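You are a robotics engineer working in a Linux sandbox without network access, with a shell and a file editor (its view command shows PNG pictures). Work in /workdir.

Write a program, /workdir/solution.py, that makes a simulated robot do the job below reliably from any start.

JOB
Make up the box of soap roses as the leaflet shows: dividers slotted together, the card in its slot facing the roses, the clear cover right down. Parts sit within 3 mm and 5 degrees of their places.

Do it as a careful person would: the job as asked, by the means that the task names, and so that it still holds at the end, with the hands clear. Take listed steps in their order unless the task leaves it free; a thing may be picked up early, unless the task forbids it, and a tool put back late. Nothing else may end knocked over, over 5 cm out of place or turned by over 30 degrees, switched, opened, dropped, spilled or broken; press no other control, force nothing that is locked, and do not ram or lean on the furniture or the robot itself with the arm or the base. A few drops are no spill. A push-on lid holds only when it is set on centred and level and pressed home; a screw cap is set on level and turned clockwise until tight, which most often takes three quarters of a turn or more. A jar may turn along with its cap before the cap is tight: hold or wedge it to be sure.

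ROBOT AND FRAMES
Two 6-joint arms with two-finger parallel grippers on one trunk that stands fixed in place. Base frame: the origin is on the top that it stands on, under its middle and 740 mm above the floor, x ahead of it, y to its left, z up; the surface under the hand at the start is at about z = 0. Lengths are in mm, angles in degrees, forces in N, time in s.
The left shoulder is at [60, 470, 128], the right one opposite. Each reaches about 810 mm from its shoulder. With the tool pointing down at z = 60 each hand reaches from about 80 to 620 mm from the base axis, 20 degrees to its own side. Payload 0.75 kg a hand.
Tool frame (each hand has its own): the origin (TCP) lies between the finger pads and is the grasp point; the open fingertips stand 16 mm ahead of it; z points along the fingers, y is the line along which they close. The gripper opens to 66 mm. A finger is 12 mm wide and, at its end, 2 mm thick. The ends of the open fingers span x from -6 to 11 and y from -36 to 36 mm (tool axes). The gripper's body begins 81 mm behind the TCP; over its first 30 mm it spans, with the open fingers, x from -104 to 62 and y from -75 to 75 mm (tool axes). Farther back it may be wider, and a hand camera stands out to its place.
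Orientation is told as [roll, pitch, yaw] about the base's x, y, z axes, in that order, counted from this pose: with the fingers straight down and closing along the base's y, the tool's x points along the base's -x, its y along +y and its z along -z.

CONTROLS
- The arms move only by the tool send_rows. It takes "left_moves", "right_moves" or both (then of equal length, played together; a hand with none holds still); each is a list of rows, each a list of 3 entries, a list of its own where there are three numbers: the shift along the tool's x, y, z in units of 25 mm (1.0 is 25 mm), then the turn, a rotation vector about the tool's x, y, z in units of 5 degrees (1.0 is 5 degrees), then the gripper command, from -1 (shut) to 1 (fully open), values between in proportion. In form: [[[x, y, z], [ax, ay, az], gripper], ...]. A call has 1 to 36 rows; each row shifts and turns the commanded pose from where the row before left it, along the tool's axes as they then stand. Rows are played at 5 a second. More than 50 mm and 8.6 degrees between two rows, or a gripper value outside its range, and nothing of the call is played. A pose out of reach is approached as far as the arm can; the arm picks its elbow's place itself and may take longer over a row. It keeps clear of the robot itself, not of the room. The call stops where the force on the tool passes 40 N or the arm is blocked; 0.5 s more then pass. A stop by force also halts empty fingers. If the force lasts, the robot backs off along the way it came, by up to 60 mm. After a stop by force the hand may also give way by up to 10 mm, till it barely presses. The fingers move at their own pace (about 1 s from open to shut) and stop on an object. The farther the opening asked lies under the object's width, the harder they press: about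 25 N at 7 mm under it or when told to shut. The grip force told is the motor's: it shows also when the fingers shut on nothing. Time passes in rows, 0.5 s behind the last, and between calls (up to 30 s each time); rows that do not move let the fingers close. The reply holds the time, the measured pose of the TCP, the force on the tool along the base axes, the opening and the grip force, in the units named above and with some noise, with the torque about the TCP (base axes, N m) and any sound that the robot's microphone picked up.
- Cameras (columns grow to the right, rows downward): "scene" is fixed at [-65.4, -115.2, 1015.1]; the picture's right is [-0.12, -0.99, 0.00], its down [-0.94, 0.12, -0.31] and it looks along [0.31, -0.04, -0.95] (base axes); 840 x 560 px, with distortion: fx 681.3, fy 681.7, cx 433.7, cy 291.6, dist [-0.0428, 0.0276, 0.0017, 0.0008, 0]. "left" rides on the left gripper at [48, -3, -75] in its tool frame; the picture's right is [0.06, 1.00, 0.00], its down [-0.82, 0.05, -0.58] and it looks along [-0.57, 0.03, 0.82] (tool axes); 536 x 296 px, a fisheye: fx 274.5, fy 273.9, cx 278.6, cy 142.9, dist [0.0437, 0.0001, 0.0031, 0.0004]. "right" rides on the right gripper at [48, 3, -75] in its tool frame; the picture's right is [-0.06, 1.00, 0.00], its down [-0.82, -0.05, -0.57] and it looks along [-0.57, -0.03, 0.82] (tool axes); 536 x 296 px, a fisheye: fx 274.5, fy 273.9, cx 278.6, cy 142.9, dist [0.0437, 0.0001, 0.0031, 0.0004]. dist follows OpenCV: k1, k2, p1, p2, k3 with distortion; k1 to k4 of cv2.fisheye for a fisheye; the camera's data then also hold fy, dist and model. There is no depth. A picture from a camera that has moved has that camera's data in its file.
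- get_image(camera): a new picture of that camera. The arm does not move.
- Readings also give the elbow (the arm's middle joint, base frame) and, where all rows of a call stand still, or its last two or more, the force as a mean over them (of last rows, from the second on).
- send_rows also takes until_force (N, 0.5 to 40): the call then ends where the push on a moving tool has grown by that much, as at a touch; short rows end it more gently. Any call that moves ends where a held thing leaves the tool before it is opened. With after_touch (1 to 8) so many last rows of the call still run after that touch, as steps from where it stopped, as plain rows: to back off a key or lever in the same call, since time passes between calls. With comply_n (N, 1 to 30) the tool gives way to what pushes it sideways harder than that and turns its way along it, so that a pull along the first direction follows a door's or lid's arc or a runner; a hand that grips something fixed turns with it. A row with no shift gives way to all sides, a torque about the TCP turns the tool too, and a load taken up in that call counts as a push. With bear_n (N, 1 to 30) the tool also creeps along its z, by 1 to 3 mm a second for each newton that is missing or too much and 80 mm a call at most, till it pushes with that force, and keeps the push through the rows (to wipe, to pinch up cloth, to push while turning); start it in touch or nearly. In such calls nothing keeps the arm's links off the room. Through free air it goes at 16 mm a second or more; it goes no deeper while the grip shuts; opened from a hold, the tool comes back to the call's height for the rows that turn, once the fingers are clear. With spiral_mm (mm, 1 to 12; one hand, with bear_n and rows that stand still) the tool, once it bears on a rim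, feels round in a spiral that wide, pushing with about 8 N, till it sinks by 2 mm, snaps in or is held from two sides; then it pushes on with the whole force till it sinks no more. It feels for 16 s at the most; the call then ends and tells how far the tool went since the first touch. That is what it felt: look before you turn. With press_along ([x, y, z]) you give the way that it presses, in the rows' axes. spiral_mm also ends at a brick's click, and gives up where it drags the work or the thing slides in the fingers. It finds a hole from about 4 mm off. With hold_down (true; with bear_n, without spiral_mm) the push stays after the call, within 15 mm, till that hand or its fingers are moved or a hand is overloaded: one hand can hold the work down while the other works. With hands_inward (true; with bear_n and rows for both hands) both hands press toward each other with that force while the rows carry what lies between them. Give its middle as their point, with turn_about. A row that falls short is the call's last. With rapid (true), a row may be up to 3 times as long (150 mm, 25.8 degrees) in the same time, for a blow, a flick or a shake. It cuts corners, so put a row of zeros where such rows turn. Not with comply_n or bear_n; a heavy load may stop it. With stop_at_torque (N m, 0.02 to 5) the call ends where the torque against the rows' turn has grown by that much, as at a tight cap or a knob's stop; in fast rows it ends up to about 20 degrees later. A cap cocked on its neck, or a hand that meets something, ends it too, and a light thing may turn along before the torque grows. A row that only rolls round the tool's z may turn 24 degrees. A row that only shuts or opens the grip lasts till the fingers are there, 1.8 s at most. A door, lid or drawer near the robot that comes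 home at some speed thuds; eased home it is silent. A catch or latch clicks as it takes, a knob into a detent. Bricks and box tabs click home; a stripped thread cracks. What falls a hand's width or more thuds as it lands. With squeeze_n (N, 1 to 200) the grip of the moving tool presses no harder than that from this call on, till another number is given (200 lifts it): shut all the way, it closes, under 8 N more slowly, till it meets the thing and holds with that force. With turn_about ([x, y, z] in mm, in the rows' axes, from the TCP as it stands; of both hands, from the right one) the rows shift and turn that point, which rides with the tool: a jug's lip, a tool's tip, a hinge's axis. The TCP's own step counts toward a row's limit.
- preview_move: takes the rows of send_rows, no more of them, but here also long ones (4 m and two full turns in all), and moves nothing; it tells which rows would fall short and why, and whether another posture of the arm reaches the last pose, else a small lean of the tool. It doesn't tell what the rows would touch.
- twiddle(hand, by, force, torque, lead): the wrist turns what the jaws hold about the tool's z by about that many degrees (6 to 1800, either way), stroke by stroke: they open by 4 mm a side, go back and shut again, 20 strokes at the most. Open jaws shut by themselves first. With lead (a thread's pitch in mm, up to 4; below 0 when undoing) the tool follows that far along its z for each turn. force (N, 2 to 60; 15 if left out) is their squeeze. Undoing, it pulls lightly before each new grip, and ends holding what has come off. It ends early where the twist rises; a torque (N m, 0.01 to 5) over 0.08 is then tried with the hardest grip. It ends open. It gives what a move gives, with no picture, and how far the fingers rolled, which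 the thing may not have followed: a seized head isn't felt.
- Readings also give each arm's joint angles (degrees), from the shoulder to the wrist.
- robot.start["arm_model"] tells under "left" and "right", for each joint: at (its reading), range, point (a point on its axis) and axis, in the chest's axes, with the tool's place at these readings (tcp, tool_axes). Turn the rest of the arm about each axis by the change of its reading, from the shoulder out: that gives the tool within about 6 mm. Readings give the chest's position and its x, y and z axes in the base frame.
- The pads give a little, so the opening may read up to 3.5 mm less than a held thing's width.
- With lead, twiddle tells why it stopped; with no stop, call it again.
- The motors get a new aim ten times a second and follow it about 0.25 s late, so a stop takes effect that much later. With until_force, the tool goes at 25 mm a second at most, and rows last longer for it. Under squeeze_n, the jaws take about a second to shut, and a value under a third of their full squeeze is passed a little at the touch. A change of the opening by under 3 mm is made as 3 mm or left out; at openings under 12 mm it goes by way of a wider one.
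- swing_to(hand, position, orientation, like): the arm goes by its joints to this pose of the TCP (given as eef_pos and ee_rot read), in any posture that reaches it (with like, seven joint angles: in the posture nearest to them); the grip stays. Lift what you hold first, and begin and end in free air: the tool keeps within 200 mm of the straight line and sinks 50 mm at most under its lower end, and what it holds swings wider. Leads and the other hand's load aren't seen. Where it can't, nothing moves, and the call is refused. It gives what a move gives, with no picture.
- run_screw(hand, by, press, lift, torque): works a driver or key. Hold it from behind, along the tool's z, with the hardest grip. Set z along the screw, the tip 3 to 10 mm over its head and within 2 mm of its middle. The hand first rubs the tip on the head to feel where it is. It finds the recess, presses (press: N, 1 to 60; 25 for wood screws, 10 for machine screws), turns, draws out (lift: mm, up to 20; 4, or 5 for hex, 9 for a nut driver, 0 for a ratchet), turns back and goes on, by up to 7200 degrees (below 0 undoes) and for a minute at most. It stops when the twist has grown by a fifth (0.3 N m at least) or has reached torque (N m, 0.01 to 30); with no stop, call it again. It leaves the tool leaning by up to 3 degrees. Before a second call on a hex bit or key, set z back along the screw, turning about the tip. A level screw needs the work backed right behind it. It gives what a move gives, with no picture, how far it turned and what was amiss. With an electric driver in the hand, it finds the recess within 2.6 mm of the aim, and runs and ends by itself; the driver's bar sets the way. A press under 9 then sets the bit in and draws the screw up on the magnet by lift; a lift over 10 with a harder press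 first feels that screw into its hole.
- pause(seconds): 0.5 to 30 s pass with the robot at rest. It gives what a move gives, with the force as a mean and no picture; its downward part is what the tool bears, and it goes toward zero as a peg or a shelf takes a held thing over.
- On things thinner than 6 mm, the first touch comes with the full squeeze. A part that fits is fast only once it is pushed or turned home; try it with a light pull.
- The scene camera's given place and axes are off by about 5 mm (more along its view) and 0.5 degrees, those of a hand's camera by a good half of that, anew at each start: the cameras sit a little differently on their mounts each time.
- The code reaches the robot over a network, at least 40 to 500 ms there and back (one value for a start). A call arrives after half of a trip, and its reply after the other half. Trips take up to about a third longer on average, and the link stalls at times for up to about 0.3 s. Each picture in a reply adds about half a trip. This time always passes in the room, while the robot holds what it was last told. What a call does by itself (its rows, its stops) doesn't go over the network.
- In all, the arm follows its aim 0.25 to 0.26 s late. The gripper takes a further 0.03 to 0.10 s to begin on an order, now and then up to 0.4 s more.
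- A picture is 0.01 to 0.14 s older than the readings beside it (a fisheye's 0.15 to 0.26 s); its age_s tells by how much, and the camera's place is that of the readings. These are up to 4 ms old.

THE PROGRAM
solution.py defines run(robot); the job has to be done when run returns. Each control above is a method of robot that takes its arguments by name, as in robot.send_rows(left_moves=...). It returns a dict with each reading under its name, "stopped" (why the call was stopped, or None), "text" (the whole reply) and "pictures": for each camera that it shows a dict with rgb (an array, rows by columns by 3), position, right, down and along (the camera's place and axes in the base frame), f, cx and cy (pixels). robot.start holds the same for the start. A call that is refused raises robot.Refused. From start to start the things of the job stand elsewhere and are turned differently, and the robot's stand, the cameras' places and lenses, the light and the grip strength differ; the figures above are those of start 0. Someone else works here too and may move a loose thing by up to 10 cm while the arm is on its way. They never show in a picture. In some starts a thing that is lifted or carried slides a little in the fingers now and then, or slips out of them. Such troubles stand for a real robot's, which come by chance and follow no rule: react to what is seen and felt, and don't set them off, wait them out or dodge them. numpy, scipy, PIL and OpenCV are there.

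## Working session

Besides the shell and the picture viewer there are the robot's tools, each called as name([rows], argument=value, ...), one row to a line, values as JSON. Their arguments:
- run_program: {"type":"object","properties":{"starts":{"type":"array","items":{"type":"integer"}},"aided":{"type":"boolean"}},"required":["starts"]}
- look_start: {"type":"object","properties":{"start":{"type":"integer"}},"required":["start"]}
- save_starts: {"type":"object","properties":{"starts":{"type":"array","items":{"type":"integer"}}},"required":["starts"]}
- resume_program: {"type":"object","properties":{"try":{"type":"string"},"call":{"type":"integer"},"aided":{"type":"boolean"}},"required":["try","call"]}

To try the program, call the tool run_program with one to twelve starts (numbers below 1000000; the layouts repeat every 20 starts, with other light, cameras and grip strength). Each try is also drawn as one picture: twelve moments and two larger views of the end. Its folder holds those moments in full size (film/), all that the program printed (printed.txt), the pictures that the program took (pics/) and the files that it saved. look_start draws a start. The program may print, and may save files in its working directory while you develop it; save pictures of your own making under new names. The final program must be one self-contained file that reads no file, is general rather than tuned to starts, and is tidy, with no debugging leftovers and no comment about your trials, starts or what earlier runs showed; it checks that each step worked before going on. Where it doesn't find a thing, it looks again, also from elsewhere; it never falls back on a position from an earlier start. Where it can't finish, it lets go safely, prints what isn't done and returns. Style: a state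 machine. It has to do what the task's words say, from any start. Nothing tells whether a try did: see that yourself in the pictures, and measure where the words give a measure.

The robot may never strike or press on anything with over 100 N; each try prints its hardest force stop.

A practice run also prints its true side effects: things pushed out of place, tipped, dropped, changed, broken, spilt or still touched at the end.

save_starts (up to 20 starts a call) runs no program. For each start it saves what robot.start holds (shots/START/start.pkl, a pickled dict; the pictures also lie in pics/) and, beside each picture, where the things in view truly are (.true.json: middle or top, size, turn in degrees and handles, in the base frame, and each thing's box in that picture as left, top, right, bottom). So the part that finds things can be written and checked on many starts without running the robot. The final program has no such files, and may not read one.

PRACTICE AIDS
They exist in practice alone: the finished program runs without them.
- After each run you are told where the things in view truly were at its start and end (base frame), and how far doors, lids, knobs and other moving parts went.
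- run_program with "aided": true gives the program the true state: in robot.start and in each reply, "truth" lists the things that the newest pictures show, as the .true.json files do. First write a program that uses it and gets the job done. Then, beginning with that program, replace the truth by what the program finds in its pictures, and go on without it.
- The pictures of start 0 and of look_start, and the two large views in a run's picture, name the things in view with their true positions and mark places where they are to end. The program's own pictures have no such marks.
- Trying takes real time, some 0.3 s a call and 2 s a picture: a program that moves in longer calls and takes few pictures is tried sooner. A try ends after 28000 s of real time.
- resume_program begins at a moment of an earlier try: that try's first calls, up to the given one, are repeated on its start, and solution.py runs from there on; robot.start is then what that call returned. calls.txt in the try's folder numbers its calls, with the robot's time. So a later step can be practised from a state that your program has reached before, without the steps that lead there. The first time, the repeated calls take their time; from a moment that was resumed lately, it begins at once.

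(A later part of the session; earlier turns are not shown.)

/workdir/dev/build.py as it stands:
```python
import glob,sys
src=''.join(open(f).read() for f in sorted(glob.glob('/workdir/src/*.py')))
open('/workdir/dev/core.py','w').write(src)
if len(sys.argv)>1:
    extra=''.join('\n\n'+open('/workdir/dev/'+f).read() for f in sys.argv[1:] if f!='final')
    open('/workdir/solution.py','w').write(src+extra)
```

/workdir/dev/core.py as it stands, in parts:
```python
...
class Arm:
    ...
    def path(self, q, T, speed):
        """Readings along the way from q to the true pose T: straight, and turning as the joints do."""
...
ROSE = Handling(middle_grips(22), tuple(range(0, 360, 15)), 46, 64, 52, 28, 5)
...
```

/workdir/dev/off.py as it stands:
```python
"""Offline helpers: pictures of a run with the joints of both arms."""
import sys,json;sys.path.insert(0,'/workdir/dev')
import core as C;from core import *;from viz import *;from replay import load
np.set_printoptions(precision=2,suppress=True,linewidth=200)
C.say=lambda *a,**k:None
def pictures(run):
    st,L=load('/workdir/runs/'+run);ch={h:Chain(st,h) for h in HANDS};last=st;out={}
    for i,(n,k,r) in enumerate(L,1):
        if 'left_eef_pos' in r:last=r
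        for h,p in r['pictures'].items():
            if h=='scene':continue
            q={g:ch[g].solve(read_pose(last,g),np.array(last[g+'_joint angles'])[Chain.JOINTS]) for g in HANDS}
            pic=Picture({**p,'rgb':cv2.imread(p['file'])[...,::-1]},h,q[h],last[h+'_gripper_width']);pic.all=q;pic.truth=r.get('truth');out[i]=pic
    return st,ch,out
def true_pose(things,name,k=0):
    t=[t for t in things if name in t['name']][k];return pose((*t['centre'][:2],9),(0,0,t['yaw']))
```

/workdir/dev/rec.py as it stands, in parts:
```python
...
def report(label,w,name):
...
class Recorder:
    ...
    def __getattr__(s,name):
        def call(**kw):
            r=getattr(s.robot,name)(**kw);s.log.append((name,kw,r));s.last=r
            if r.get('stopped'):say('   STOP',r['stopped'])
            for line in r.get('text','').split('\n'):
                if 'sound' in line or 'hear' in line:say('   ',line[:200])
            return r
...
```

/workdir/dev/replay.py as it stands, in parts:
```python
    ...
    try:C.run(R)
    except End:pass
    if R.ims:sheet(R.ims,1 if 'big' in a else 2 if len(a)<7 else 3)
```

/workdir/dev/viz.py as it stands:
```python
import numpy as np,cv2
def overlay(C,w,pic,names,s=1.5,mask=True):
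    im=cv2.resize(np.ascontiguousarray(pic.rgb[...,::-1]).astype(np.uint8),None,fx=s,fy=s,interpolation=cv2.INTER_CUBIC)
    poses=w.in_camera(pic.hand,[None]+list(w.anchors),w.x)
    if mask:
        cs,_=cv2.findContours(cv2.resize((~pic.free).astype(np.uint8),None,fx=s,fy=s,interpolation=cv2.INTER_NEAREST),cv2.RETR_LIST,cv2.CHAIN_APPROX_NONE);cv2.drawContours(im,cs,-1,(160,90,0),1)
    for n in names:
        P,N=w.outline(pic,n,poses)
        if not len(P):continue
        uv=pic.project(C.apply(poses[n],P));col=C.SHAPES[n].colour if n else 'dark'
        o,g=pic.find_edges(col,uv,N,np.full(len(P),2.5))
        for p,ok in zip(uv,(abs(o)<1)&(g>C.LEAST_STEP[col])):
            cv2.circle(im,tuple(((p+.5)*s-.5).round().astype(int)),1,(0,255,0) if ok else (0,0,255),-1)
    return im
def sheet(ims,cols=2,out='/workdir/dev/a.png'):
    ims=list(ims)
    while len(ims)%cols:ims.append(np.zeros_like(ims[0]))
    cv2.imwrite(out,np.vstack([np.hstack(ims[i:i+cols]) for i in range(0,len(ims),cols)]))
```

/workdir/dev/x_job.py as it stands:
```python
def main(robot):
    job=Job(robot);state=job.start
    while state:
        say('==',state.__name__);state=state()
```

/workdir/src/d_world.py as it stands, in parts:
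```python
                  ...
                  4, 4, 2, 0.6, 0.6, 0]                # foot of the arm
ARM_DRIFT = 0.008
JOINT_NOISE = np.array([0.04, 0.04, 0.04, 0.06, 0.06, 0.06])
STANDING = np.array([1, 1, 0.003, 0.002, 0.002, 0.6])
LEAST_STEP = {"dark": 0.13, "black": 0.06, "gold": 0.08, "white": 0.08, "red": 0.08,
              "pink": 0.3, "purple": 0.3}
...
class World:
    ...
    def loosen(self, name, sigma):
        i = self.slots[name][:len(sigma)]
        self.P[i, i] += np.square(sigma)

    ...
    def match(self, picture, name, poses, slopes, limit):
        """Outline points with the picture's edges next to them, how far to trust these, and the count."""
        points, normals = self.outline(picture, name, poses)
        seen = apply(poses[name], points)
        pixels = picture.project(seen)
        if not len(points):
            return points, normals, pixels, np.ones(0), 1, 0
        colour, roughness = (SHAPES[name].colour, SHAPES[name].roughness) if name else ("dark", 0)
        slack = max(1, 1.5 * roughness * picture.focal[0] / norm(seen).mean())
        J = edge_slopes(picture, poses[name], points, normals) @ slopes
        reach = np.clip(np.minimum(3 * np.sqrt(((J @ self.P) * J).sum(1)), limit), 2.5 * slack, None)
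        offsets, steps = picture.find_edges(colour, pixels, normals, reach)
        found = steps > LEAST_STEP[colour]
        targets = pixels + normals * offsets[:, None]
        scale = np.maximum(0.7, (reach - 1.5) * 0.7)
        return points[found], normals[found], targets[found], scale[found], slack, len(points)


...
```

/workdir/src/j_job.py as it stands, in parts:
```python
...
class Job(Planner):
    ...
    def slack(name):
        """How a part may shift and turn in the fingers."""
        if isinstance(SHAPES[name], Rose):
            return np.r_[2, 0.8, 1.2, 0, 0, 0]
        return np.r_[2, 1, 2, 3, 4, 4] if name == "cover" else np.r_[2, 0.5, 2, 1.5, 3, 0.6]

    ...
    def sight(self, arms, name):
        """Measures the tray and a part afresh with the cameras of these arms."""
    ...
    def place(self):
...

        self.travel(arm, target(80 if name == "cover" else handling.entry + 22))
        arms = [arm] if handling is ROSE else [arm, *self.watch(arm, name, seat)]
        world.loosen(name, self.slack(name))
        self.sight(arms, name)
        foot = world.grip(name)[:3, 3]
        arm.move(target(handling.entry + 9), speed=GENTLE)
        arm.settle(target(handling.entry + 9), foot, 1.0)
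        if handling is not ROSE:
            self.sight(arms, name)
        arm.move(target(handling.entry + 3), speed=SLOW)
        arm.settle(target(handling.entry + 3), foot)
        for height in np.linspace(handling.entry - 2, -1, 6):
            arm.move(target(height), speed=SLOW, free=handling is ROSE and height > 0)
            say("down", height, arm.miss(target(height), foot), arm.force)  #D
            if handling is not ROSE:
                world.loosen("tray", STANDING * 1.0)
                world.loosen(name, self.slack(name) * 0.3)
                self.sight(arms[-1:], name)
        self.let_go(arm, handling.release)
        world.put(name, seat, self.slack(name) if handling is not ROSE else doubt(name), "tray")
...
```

```bash
cd /workdir; cat runs/014_start0/debug.txt | cut -c1-220
```

```text
[0] == start
[3] tray search 1.24 [ 309. -166.    9.    0.    0.   90.]
[5] tray search 1.02 [ 312. -166.    9.    0.    0.   90.]
[7] tray 738/810 505/803 [ 282.17 -155.56    9.      0.     -0.01  -89.17]
[9] confirm tray True 320/337
[11] confirm tray True 232/257
[13] confirm tray True 130/131
[15] confirm tray True 202/218
[18] tray search 1.14 [ 282.86 -146.69    9.      0.      0.     93.  ]
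[18] confirm tray True 275/280
[20] confirm tray True 332/342
[22] confirm tray True 131/136
[24] confirm tray True 133/137
[24] search long divider 0.93 [ 437.7  -171.06   88.53]
[24] search short divider 1 0.94 [395.  -21.5  -1. ]
[24] search short divider 2 0.82 [395.9  29.6  -1.6]
[24] search card 0.92 [ 433.37 -385.38   84.45]
[24] search pink rose 1 1.0 [245.37 121.98  -0.11]
[24] search pink rose 2 0.97 [450.81 116.45  -1.18]
[24] search pink rose 3 0.96 [244.01 -17.22  -0.29]
[24] search purple rose 1 1.0 [314.35 122.19  -0.13]
[24] search purple rose 2 1.0 [382.92 120.09  -0.05]
[24] search purple rose 3 1.0 [243.42  50.22   0.09]
[24] search cover 0.87 [ 295.77 -506.53  167.77]
[24] == choose
[24] plan 0.03 long divider [ 0. -3.] right [ 0.   0.  15.5  0.   0.   0. ] True
[24] == pick
[27] confirm tray True 120/124
[27] confirm long divider True 99/123
[29] confirm long divider True 68/88
[29] before grip long divider [ -0.2 146.8  13.8] 0.3 r-3.8 p0.0 true [ -1.6 147.   14. ] 0 t0 tray [ 291.2 -168.5  -91.3]
[33] at grip [ 0.67 -0.06  0.22  0.02 -0.19 -0.11]
[34] shut 1.0 [-0.1  0.9  6.9] [ 0.05  0.76 -0.15  0.03 -0.09 -0.01]
[36] confirm long divider True 39/59
[36] lifted long divider [  0.5 147.3  32.3] 0.2 r-0.5 p-1.8 true [ -0.6 147.   32. ] 0 t1 tray [ 291.2 -168.5  -91.3]
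[36] == place
[41] confirm tray True 93/109
[41] confirm tray True 216/230
[41] confirm long divider True 90/90
[41] confirm long divider True 52/71
[41] sight long divider [ 0.1 -3.1 72.1] 0.5 r1.8 p0.7 true [ 1.1 -3.  71. ] 0 t2 tray [ 291.  -168.5  -91.3]
[45] confirm tray True 83/96
[45] confirm tray True 185/209
[45] confirm long divider True 77/81
[45] confirm long divider True 46/71
[45] sight long divider [-0.5 -2.  59.1] -0.3 r-0.2 p-0.2 true [ 1. -2. 58.] 0 t3 tray [ 291.  -168.5  -91.3]
[47] down 23.5 [-0.72 -0.18  0.78 -0.   -0.07  0.33] [0.9 0.9 3.7]
[48] confirm tray True 219/230
[48] confirm long divider True 80/81
[48] sight long divider [ 1.1 -3.4 48.5] 0.1 r-0.3 p0.2 true [ 1.1 -4.  48. ] 0 t3 tray [ 290.9 -166.5  -91.2]
[49] down 18.6 [-0.97 -0.8   0.65 -0.04 -0.19  0.07] [1.2 2.  4.9]
[50] confirm tray True 218/224
[50] confirm long divider True 79/79
[50] sight long divider [ 0.5 -3.9 43.8] -0.1 r-0.8 p0.3 true [ 0.1 -4.  43. ] 0 t3 tray [ 290.9 -166.2  -91.1]
[51] down 13.7 [-0.85 -0.66 -0.08 -0.12 -0.13  0.08] [-0.1  2.7  3.4]
[52] confirm tray True 218/223
[52] confirm long divider True 55/55
[52] sight long divider [ 0.1 -3.8 38.2] -0.0 r-0.8 p0.6 true [ 1.1 -4.  37. ] 0 t2 tray [ 290.8 -166.2  -91.1]
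[53] down 8.8 [ 0.24 -0.44  0.49  0.11 -0.29  0.01] [0.4 1.5 4.8]
[54] confirm tray True 214/221
[54] confirm long divider True 70/72
[54] sight long divider [ 0.6 -2.9 33.3] -0.1 r-0.6 p-0.2 true [ 1.1 -3.  33. ] 0 t1 tray [ 290.8 -165.8  -91.1]
[55] down 3.9 [ 0.07 -0.26  0.04  0.13 -0.06  0.09] [-4.8 -5.9  1. ]
[56] confirm tray True 210/215
[56] confirm long divider True 68/68
[56] sight long divider [ 0.3 -3.  28.4] 0.0 r-0.4 p-0.3 true [ 0.1 -3.  28. ] 0 t1 tray [ 290.8 -165.7  -91.1]
[57] down -1.0 [ 1.    0.69  2.46  0.29 -0.55  0.02] [-3.7 -4.2  3. ]
[58] confirm tray True 206/210
[58] confirm long divider True 66/66
[58] sight long divider [-0.2 -2.9 25.8] -0.2 r-0.5 p-0.3 true [-1. -2. 26.] 0 t1 tray [ 291.5 -165.   -90.9]
[64] confirm tray True 128/165
[64] confirm tray True 171/258
[64] confirm long divider True 89/109
[64] confirm long divider True 62/90
[64] sight long divider [-0.9 -2.9 24.6] -0.2 r-0.5 p0.0 true [-1. -2. 24.] 0 t0 tray [ 291.6 -166.9  -91.1]
[64] == choose
[64] plan 0.69 short divider 1 [-31.5  -3. ] right [-17.    0.   15.5   0.    0.    0. ] True
[64] == pick
[67] confirm tray True 83/104
[67] confirm short divider 1 False 54/108
[67] Traceback (most recent call last):
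  File "solution.py", line 1581, in run
    try: main(robot)
         ~~~~^^^^^^^
  File "solution.py", line 1591, in main
    say('==',state.__name__);state=state()
                                   ~~~~~^^
  File "solution.py", line 1411, in pick
    self.inspect(task.hand, name)
    ~~~~~~~~~~~~^^^^^^^^^^^^^^^^^
  File "solution.py", line 1406, in inspect
    raise Trouble(f"the {name} is not where it was")
<run_path>.Trouble: the short divider 1 is not where it was

[67] real 290.71 cpu 16.46
```

```bash
cd /workdir; export OMP_NUM_THREADS=1 OPENBLAS_NUM_THREADS=1; ls runs/014_start0/pics | wc -l; head -12 runs/014_start0/calls.txt; python dev/replay.py 014_start0 41 58 64 67 2>&1 | grep -v "^\[" | tail -5
```

```text
60
1 2.6 s send_rows
2 4.8 s send_rows
3 4.9 s get_image
4 7.5 s send_rows
5 7.6 s get_image
6 11.8 s send_rows
7 11.9 s get_image
8 16.3 s send_rows
9 16.3 s get_image
10 20.0 s send_rows
11 20.0 s get_image
12 25.5 s send_rows
    self.inspect(task.hand, name)
    ~~~~~~~~~~~~^^^^^^^^^^^^^^^^^
  File "/workdir/runs/014_start0/solution.py", line 1406, in inspect
    raise Trouble(f"the {name} is not where it was")
sol.Trouble: the short divider 1 is not where it was
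```

View /workdir/dev/a.png

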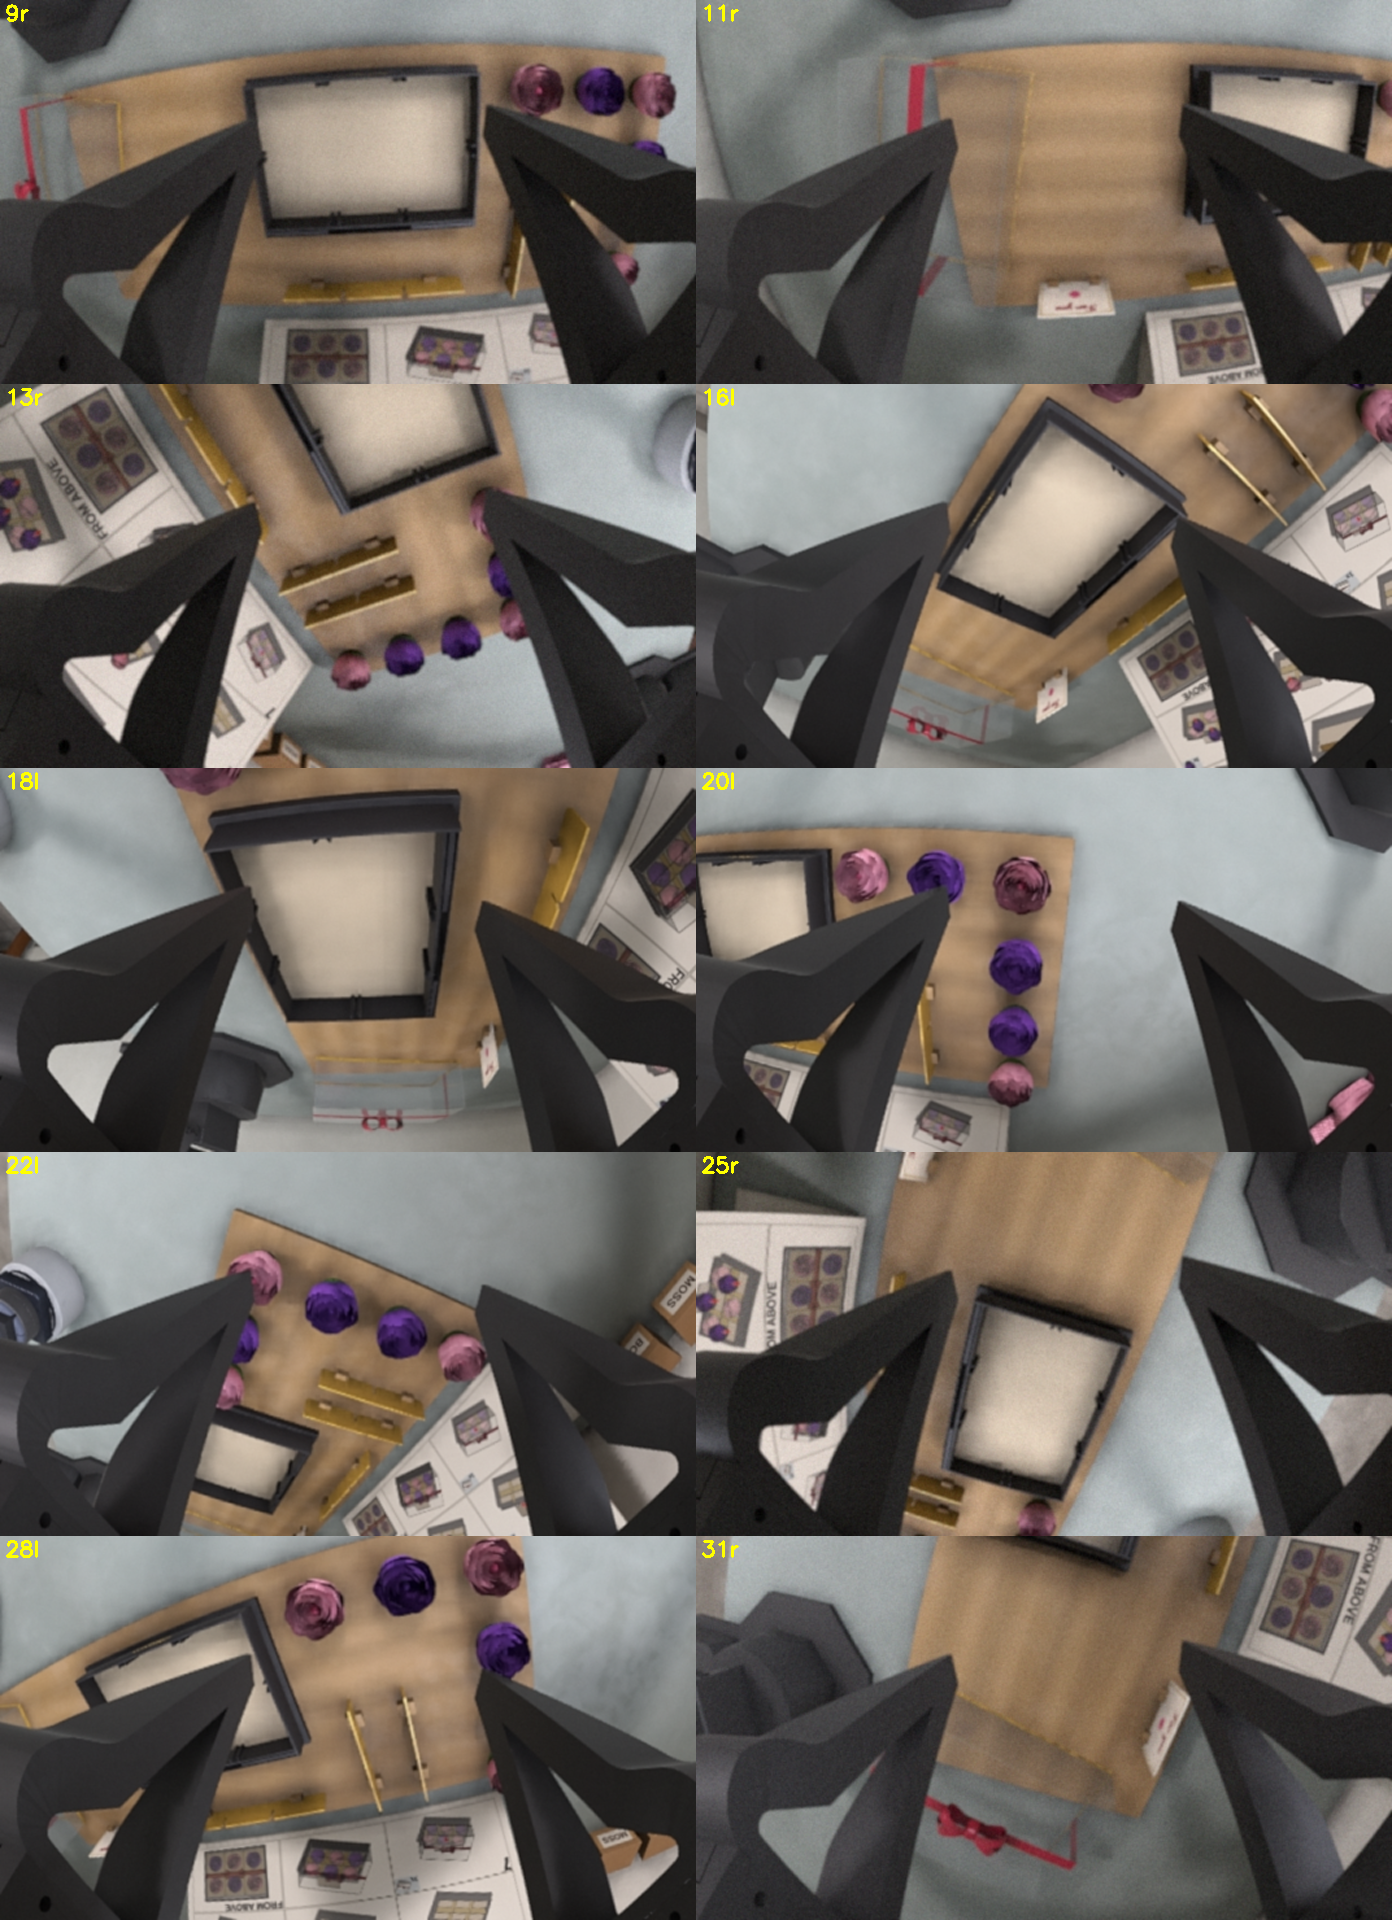

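```bash
cd /workdir; export OMP_NUM_THREADS=1 OPENBLAS_NUM_THREADS=1; sed -i 's/    except End:pass/    except (End,C.Trouble):pass/' dev/replay.py; ls runs/014_start0/pics | tr '\n' ' '; python dev/replay.py 014_start0 41 58 64 67 2>&1 | grep -v "^\[" | tail -5
```

```text
000_left.json 000_left.png 000_right.json 000_right.png 000_scene.json 000_scene.png 003_right.json 003_right.png 006_right.json 006_right.png 008_right.json 008_right.png 011_right.json 011_right.png 013_right.json 013_right.png 016_right.json 016_right.png 019_right.json 019_right.png 023_left.json 023_left.png 026_left.json 026_left.png 029_left.json 029_left.png 032_left.json 032_left.png 036_right.json 036_right.png 039_right.json 039_right.png 047_right.json 047_right.png 053_right.json 053_right.png 054_left.json 054_left.png 057_right.json 057_right.png 058_left.json 058_left.png 062_left.json 062_left.png 064_left.json 064_left.png 066_left.json 066_left.png 069_left.json 069_left.png 071_left.json 071_left.png 073_left.json 073_left.png 079_right.json 079_right.png 080_left.json 080_left.png 084_right.json 084_right.png 
```

View /workdir/dev/a.png

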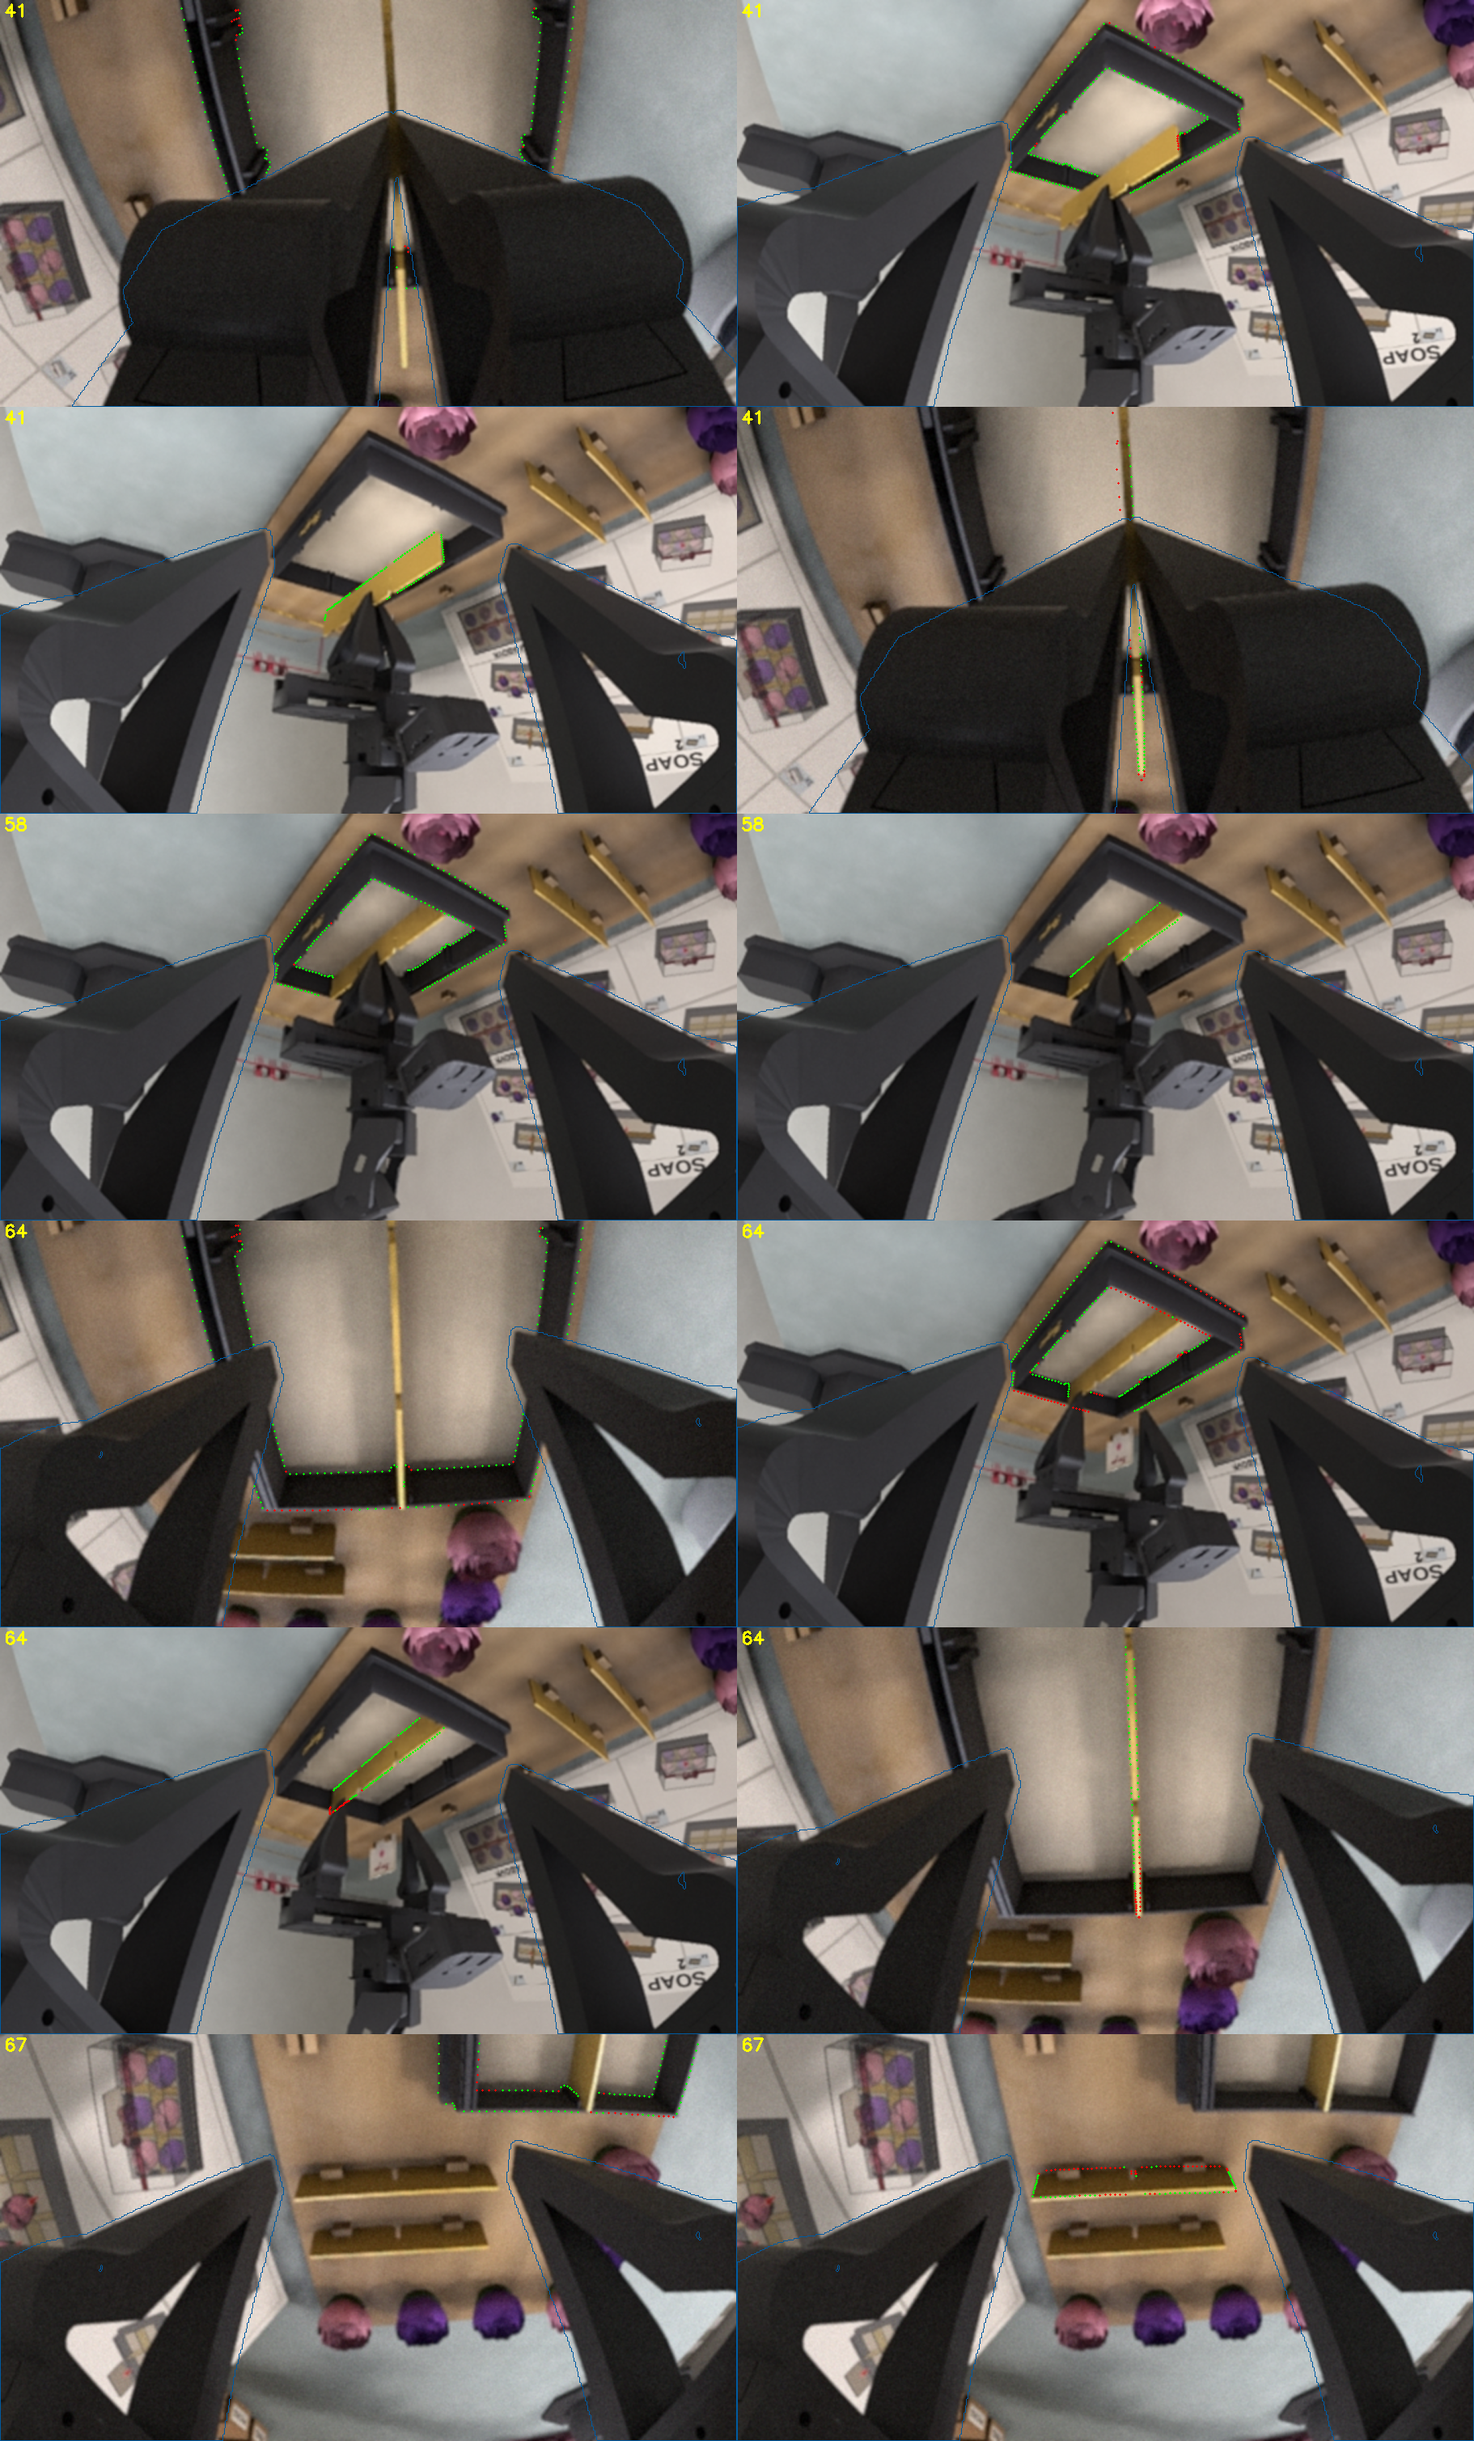

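```bash
cd /workdir; export OMP_NUM_THREADS=1 OPENBLAS_NUM_THREADS=1; cat dev/viz.py; cat > dev/chan.py <<'E'
"""python dev/chan.py RUN channel scale call:x:y:w:h ...: picture | channel | mask"""
import sys;sys.path.insert(0,'/workdir/dev')
from off import *
st,ch,P=pictures(sys.argv[1]);c=sys.argv[2];s=float(sys.argv[3]);ims=[]
for a in sys.argv[4:]:
    i,x,y,w,h=map(int,a.split(':'));p=P[i];sl=np.s_[max(0,y-h//2):y+h//2,max(0,x-w//2):x+w//2]
    for im in (p.rgb[...,::-1],np.repeat((p.channels[c]/p.level*300+100)[...,None],3,2),np.repeat((p.masks.get(c,p.masks['gold'])*255)[...,None],3,2)):
        ims.append(cv2.resize(np.clip(im[sl],0,255).astype(np.uint8),None,fx=s,fy=s,interpolation=cv2.INTER_CUBIC))
sheet(ims,3)
E
python dev/build.py; python dev/chan.py 014_start0 gold 3 67:290:130:170:100 27:290:150:170:100 22:290:150:170:100
```

```text
import numpy as np,cv2
def overlay(C,w,pic,names,s=1.5,mask=True):
    im=cv2.resize(np.ascontiguousarray(pic.rgb[...,::-1]).astype(np.uint8),None,fx=s,fy=s,interpolation=cv2.INTER_CUBIC)
    poses=w.in_camera(pic.hand,[None]+list(w.anchors),w.x)
    if mask:
        cs,_=cv2.findContours(cv2.resize((~pic.free).astype(np.uint8),None,fx=s,fy=s,interpolation=cv2.INTER_NEAREST),cv2.RETR_LIST,cv2.CHAIN_APPROX_NONE);cv2.drawContours(im,cs,-1,(160,90,0),1)
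    for n in names:
        P,N=w.outline(pic,n,poses)
        if not len(P):continue
        uv=pic.project(C.apply(poses[n],P));col=C.SHAPES[n].colour if n else 'dark'
        o,g=pic.find_edges(col,uv,N,np.full(len(P),2.5))
        for p,ok in zip(uv,(abs(o)<1)&(g>C.LEAST_STEP[col])):
            cv2.circle(im,tuple(((p+.5)*s-.5).round().astype(int)),1,(0,255,0) if ok else (0,0,255),-1)
    return im
def sheet(ims,cols=2,out='/workdir/dev/a.png'):
    ims=list(ims)
    while len(ims)%cols:ims.append(np.zeros_like(ims[0]))
    cv2.imwrite(out,np.vstack([np.hstack(ims[i:i+cols]) for i in range(0,len(ims),cols)]))
```

View /workdir/dev/a.png

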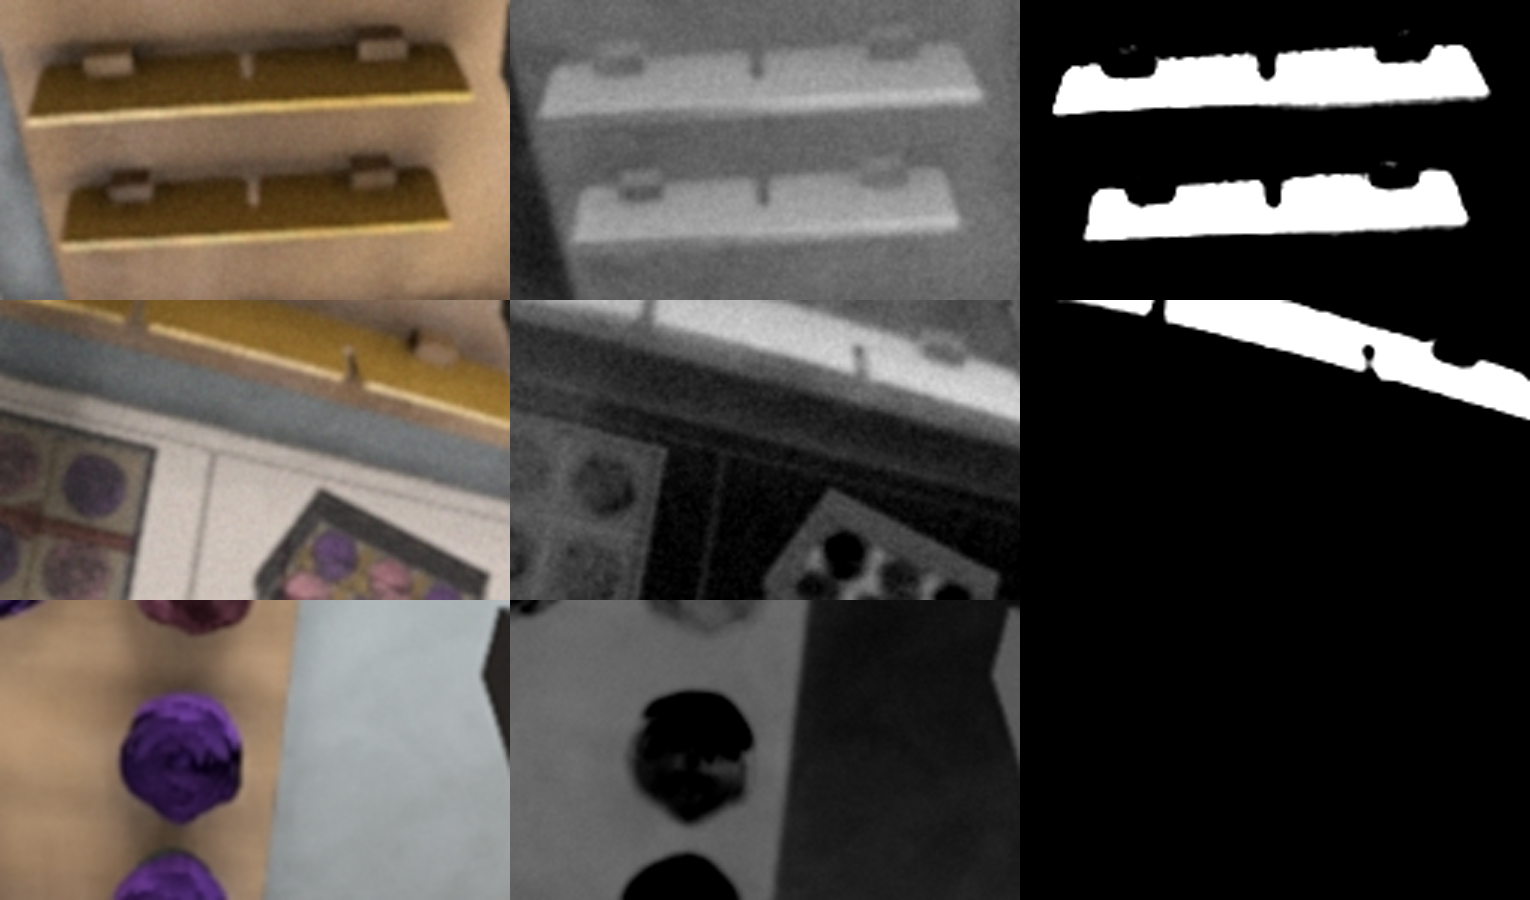

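```bash
cd /workdir; export OMP_NUM_THREADS=1 OPENBLAS_NUM_THREADS=1; python - <<'E'
p='src/d_world.py';s=open(p).read()
s=s.replace('"gold": 0.08,','"gold": 0.05,').replace("ARM_DRIFT = 0.008","ARM_DRIFT = 0.015")
s=s.replace("slack = max(1, 1.5 * roughness","slack = max(1.2, 1.5 * roughness").replace("2.5 * slack, None)","2.2 * slack, None)")
open(p,'w').write(s)
p='dev/rec.py';s=open(p).read()
s=s.replace("r=getattr(s.robot,name)(**kw);s.log","t=time.time();r=getattr(s.robot,name)(**kw);r['real']=time.time()-t;s.log")
open(p,'w').write(s)
p='src/j_job.py';s=open(p).read()
s=s.replace("""            if handling is not ROSE:
                world.loosen("tray", STANDING * 1.0)
                world.loosen(name, self.slack(name) * 0.3)
                self.sight(arms[-1:], name)
""","""            report("pos", world, name)  #D
""")
open(p,'w').write(s)
E
python dev/build.py rec.py x_job.py; python dev/replay.py 014_start0 new 2>&1 | grep confirm | tr '\n' ';' | sed 's/confirm //g'
```

```text
[9] tray True 323/337;[11] tray True 243/257;[13] tray True 130/131;[15] tray True 202/218;
```

run_program(starts=[0,3], aided=true)

```text
start 0: the program ran to its end; ended at 139 s after 62 calls; force stops 0; side effects: none; picture: runs/015_start0/film.png
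truly, at the start (base frame, mm): gift tray middle [296.0, -169.0, 27.0], turned -91.0 degrees; long divider middle [443.0, -170.0, 23.0], turned -91.0 degrees; short divider middle [400.0, -20.0, 23.0], turned -1.0 degrees; short divider middle [401.0, 30.0, 23.0], turned -1.0 degrees; pink soap rose middle [245.0, -18.0, 30.0], turned -91.0 degrees; purple soap rose middle [246.0, 52.0, 29.0], turned -41.0 degrees; pink soap rose middle [247.0, 122.0, 30.0], turned 9.0 degrees; purple soap rose middle [317.0, 121.0, 29.0], turned 59.0 degrees; pink soap rose middle [452.0, 119.0, 30.0], turned 109.0 degrees; purple soap rose middle [385.0, 120.0, 29.0], turned 159.0 degrees; message card middle [440.0, -385.0, 38.0], turned -91.0 degrees; clear cover middle [304.0, -504.0, 52.0], turned -13.0 degrees; soap rose board middle [338.0, -169.0, 9.0], turned -91.0 degrees; soap rose leaflet middle [598.0, -96.0, 133.0], turned -91.0 degrees; kraft stock box middle [688.0, 204.0, 23.0], turned -88.0 degrees
truly, at the end (base frame, mm): gift tray middle [297.0, -169.0, 27.0], turned -91.0 degrees; long divider middle [294.0, -169.0, 33.0], turned 89.0 degrees; short divider middle [400.0, -20.0, 23.0], turned -1.0 degrees; short divider middle [401.0, 30.0, 23.0], turned -1.0 degrees; pink soap rose middle [245.0, -18.0, 30.0], turned -91.0 degrees; purple soap rose middle [246.0, 52.0, 29.0], turned -41.0 degrees; pink soap rose middle [247.0, 122.0, 30.0], turned 9.0 degrees; purple soap rose middle [317.0, 121.0, 29.0], turned 59.0 degrees; pink soap rose middle [452.0, 119.0, 30.0], turned 109.0 degrees; purple soap rose middle [385.0, 120.0, 29.0], turned 159.0 degrees; message card middle [439.0, -385.0, 38.0], turned -91.0 degrees; clear cover middle [304.0,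 -504.0, 52.0], turned -13.0 degrees; soap rose board middle [338.0, -169.0, 9.0], turned -91.0 degrees; soap rose leaflet middle [598.0, -96.0, 133.0], turned -91.0 degrees; kraft stock box middle [688.0, 204.0, 23.0], turned -88.0 degrees; kraft stock box middle [688.0, 296.0, 23.0], turned -94.0 degrees
       ~~~~^^^^^^^
  File "solution.py", line 1588, in main
    say('==',state.__name__);state=state()
                                   ~~~~~^^
  File "solution.py", line 1423, in pick
    raise Trouble(f"the {name} is not where it was")
<run_path>.Trouble: the short divider 1 is not where it was

start 3: the program ran to its end; ended at 129 s after 63 calls; force stops 0; side effects: none; picture: runs/015_start3/film.png
truly, at the start (base frame, mm): gift tray middle [278.0, -33.0, 27.0], turned -98.0 degrees; long divider middle [424.0, -53.0, 23.0], turned -98.0 degrees; short divider middle [400.0, 101.0, 23.0], turned -8.0 degrees; short divider middle [407.0, 151.0, 23.0], turned -8.0 degrees; pink soap rose middle [247.0, 123.0, 30.0], turned -98.0 degrees; purple soap rose middle [256.0, 192.0, 29.0], turned -48.0 degrees; pink soap rose middle [266.0, 262.0, 30.0], turned 2.0 degrees; purple soap rose middle [336.0, 252.0, 29.0], turned 52.0 degrees; pink soap rose middle [469.0, 233.0, 30.0], turned 102.0 degrees; purple soap rose middle [403.0, 242.0, 29.0], turned 152.0 degrees; message card middle [393.0, -266.0, 38.0], turned -98.0 degrees; clear cover middle [240.0, -287.0, 52.0], turned 78.0 degrees; soap rose board middle [320.0, -39.0, 9.0], turned -98.0 degrees; soap rose leaflet middle [620.0, -38.0, 133.0], turned -88.0 degrees; kraft stock box middle [688.0, 304.0, 23.0], turned -88.0 degrees; kraft stock box middle [688.0, 396.0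, 23.0], turned -94.0 degrees
truly, at the end (base frame, mm): gift tray middle [278.0, -33.0, 27.0], turned -98.0 degrees; long divider middle [276.0, -32.0, 33.0], turned -98.0 degrees; short divider middle [400.0, 101.0, 23.0], turned -8.0 degrees; short divider middle [407.0, 151.0, 23.0], turned -8.0 degrees; pink soap rose middle [247.0, 123.0, 30.0], turned -98.0 degrees; purple soap rose middle [256.0, 192.0, 29.0], turned -48.0 degrees; pink soap rose middle [266.0, 262.0, 30.0], turned 2.0 degrees; purple soap rose middle [336.0, 252.0, 29.0], turned 52.0 degrees; pink soap rose middle [469.0, 233.0, 30.0], turned 102.0 degrees; purple soap rose middle [403.0, 242.0, 29.0], turned 152.0 degrees; message card middle [393.0, -266.0, 38.0], turned -98.0 degrees; clear cover middle [240.0, -287.0, 52.0], turned 78.0 degrees; soap rose board middle [320.0, -39.0, 9.0], turned -98.0 degrees; soap rose leaflet middle [620.0, -38.0, 133.0], turned -88.0 degrees
File "solution.py", line 1395, in choose
    self.task = self.plan(names, seats)
                ~~~~~~~~~^^^^^^^^^^^^^^
  File "solution.py", line 1341, in plan
    raise Trouble(f"no hand can bring the {task.name} to its seat")
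<run_path>.Trouble: no hand can bring the short divider 1 to its seat
```

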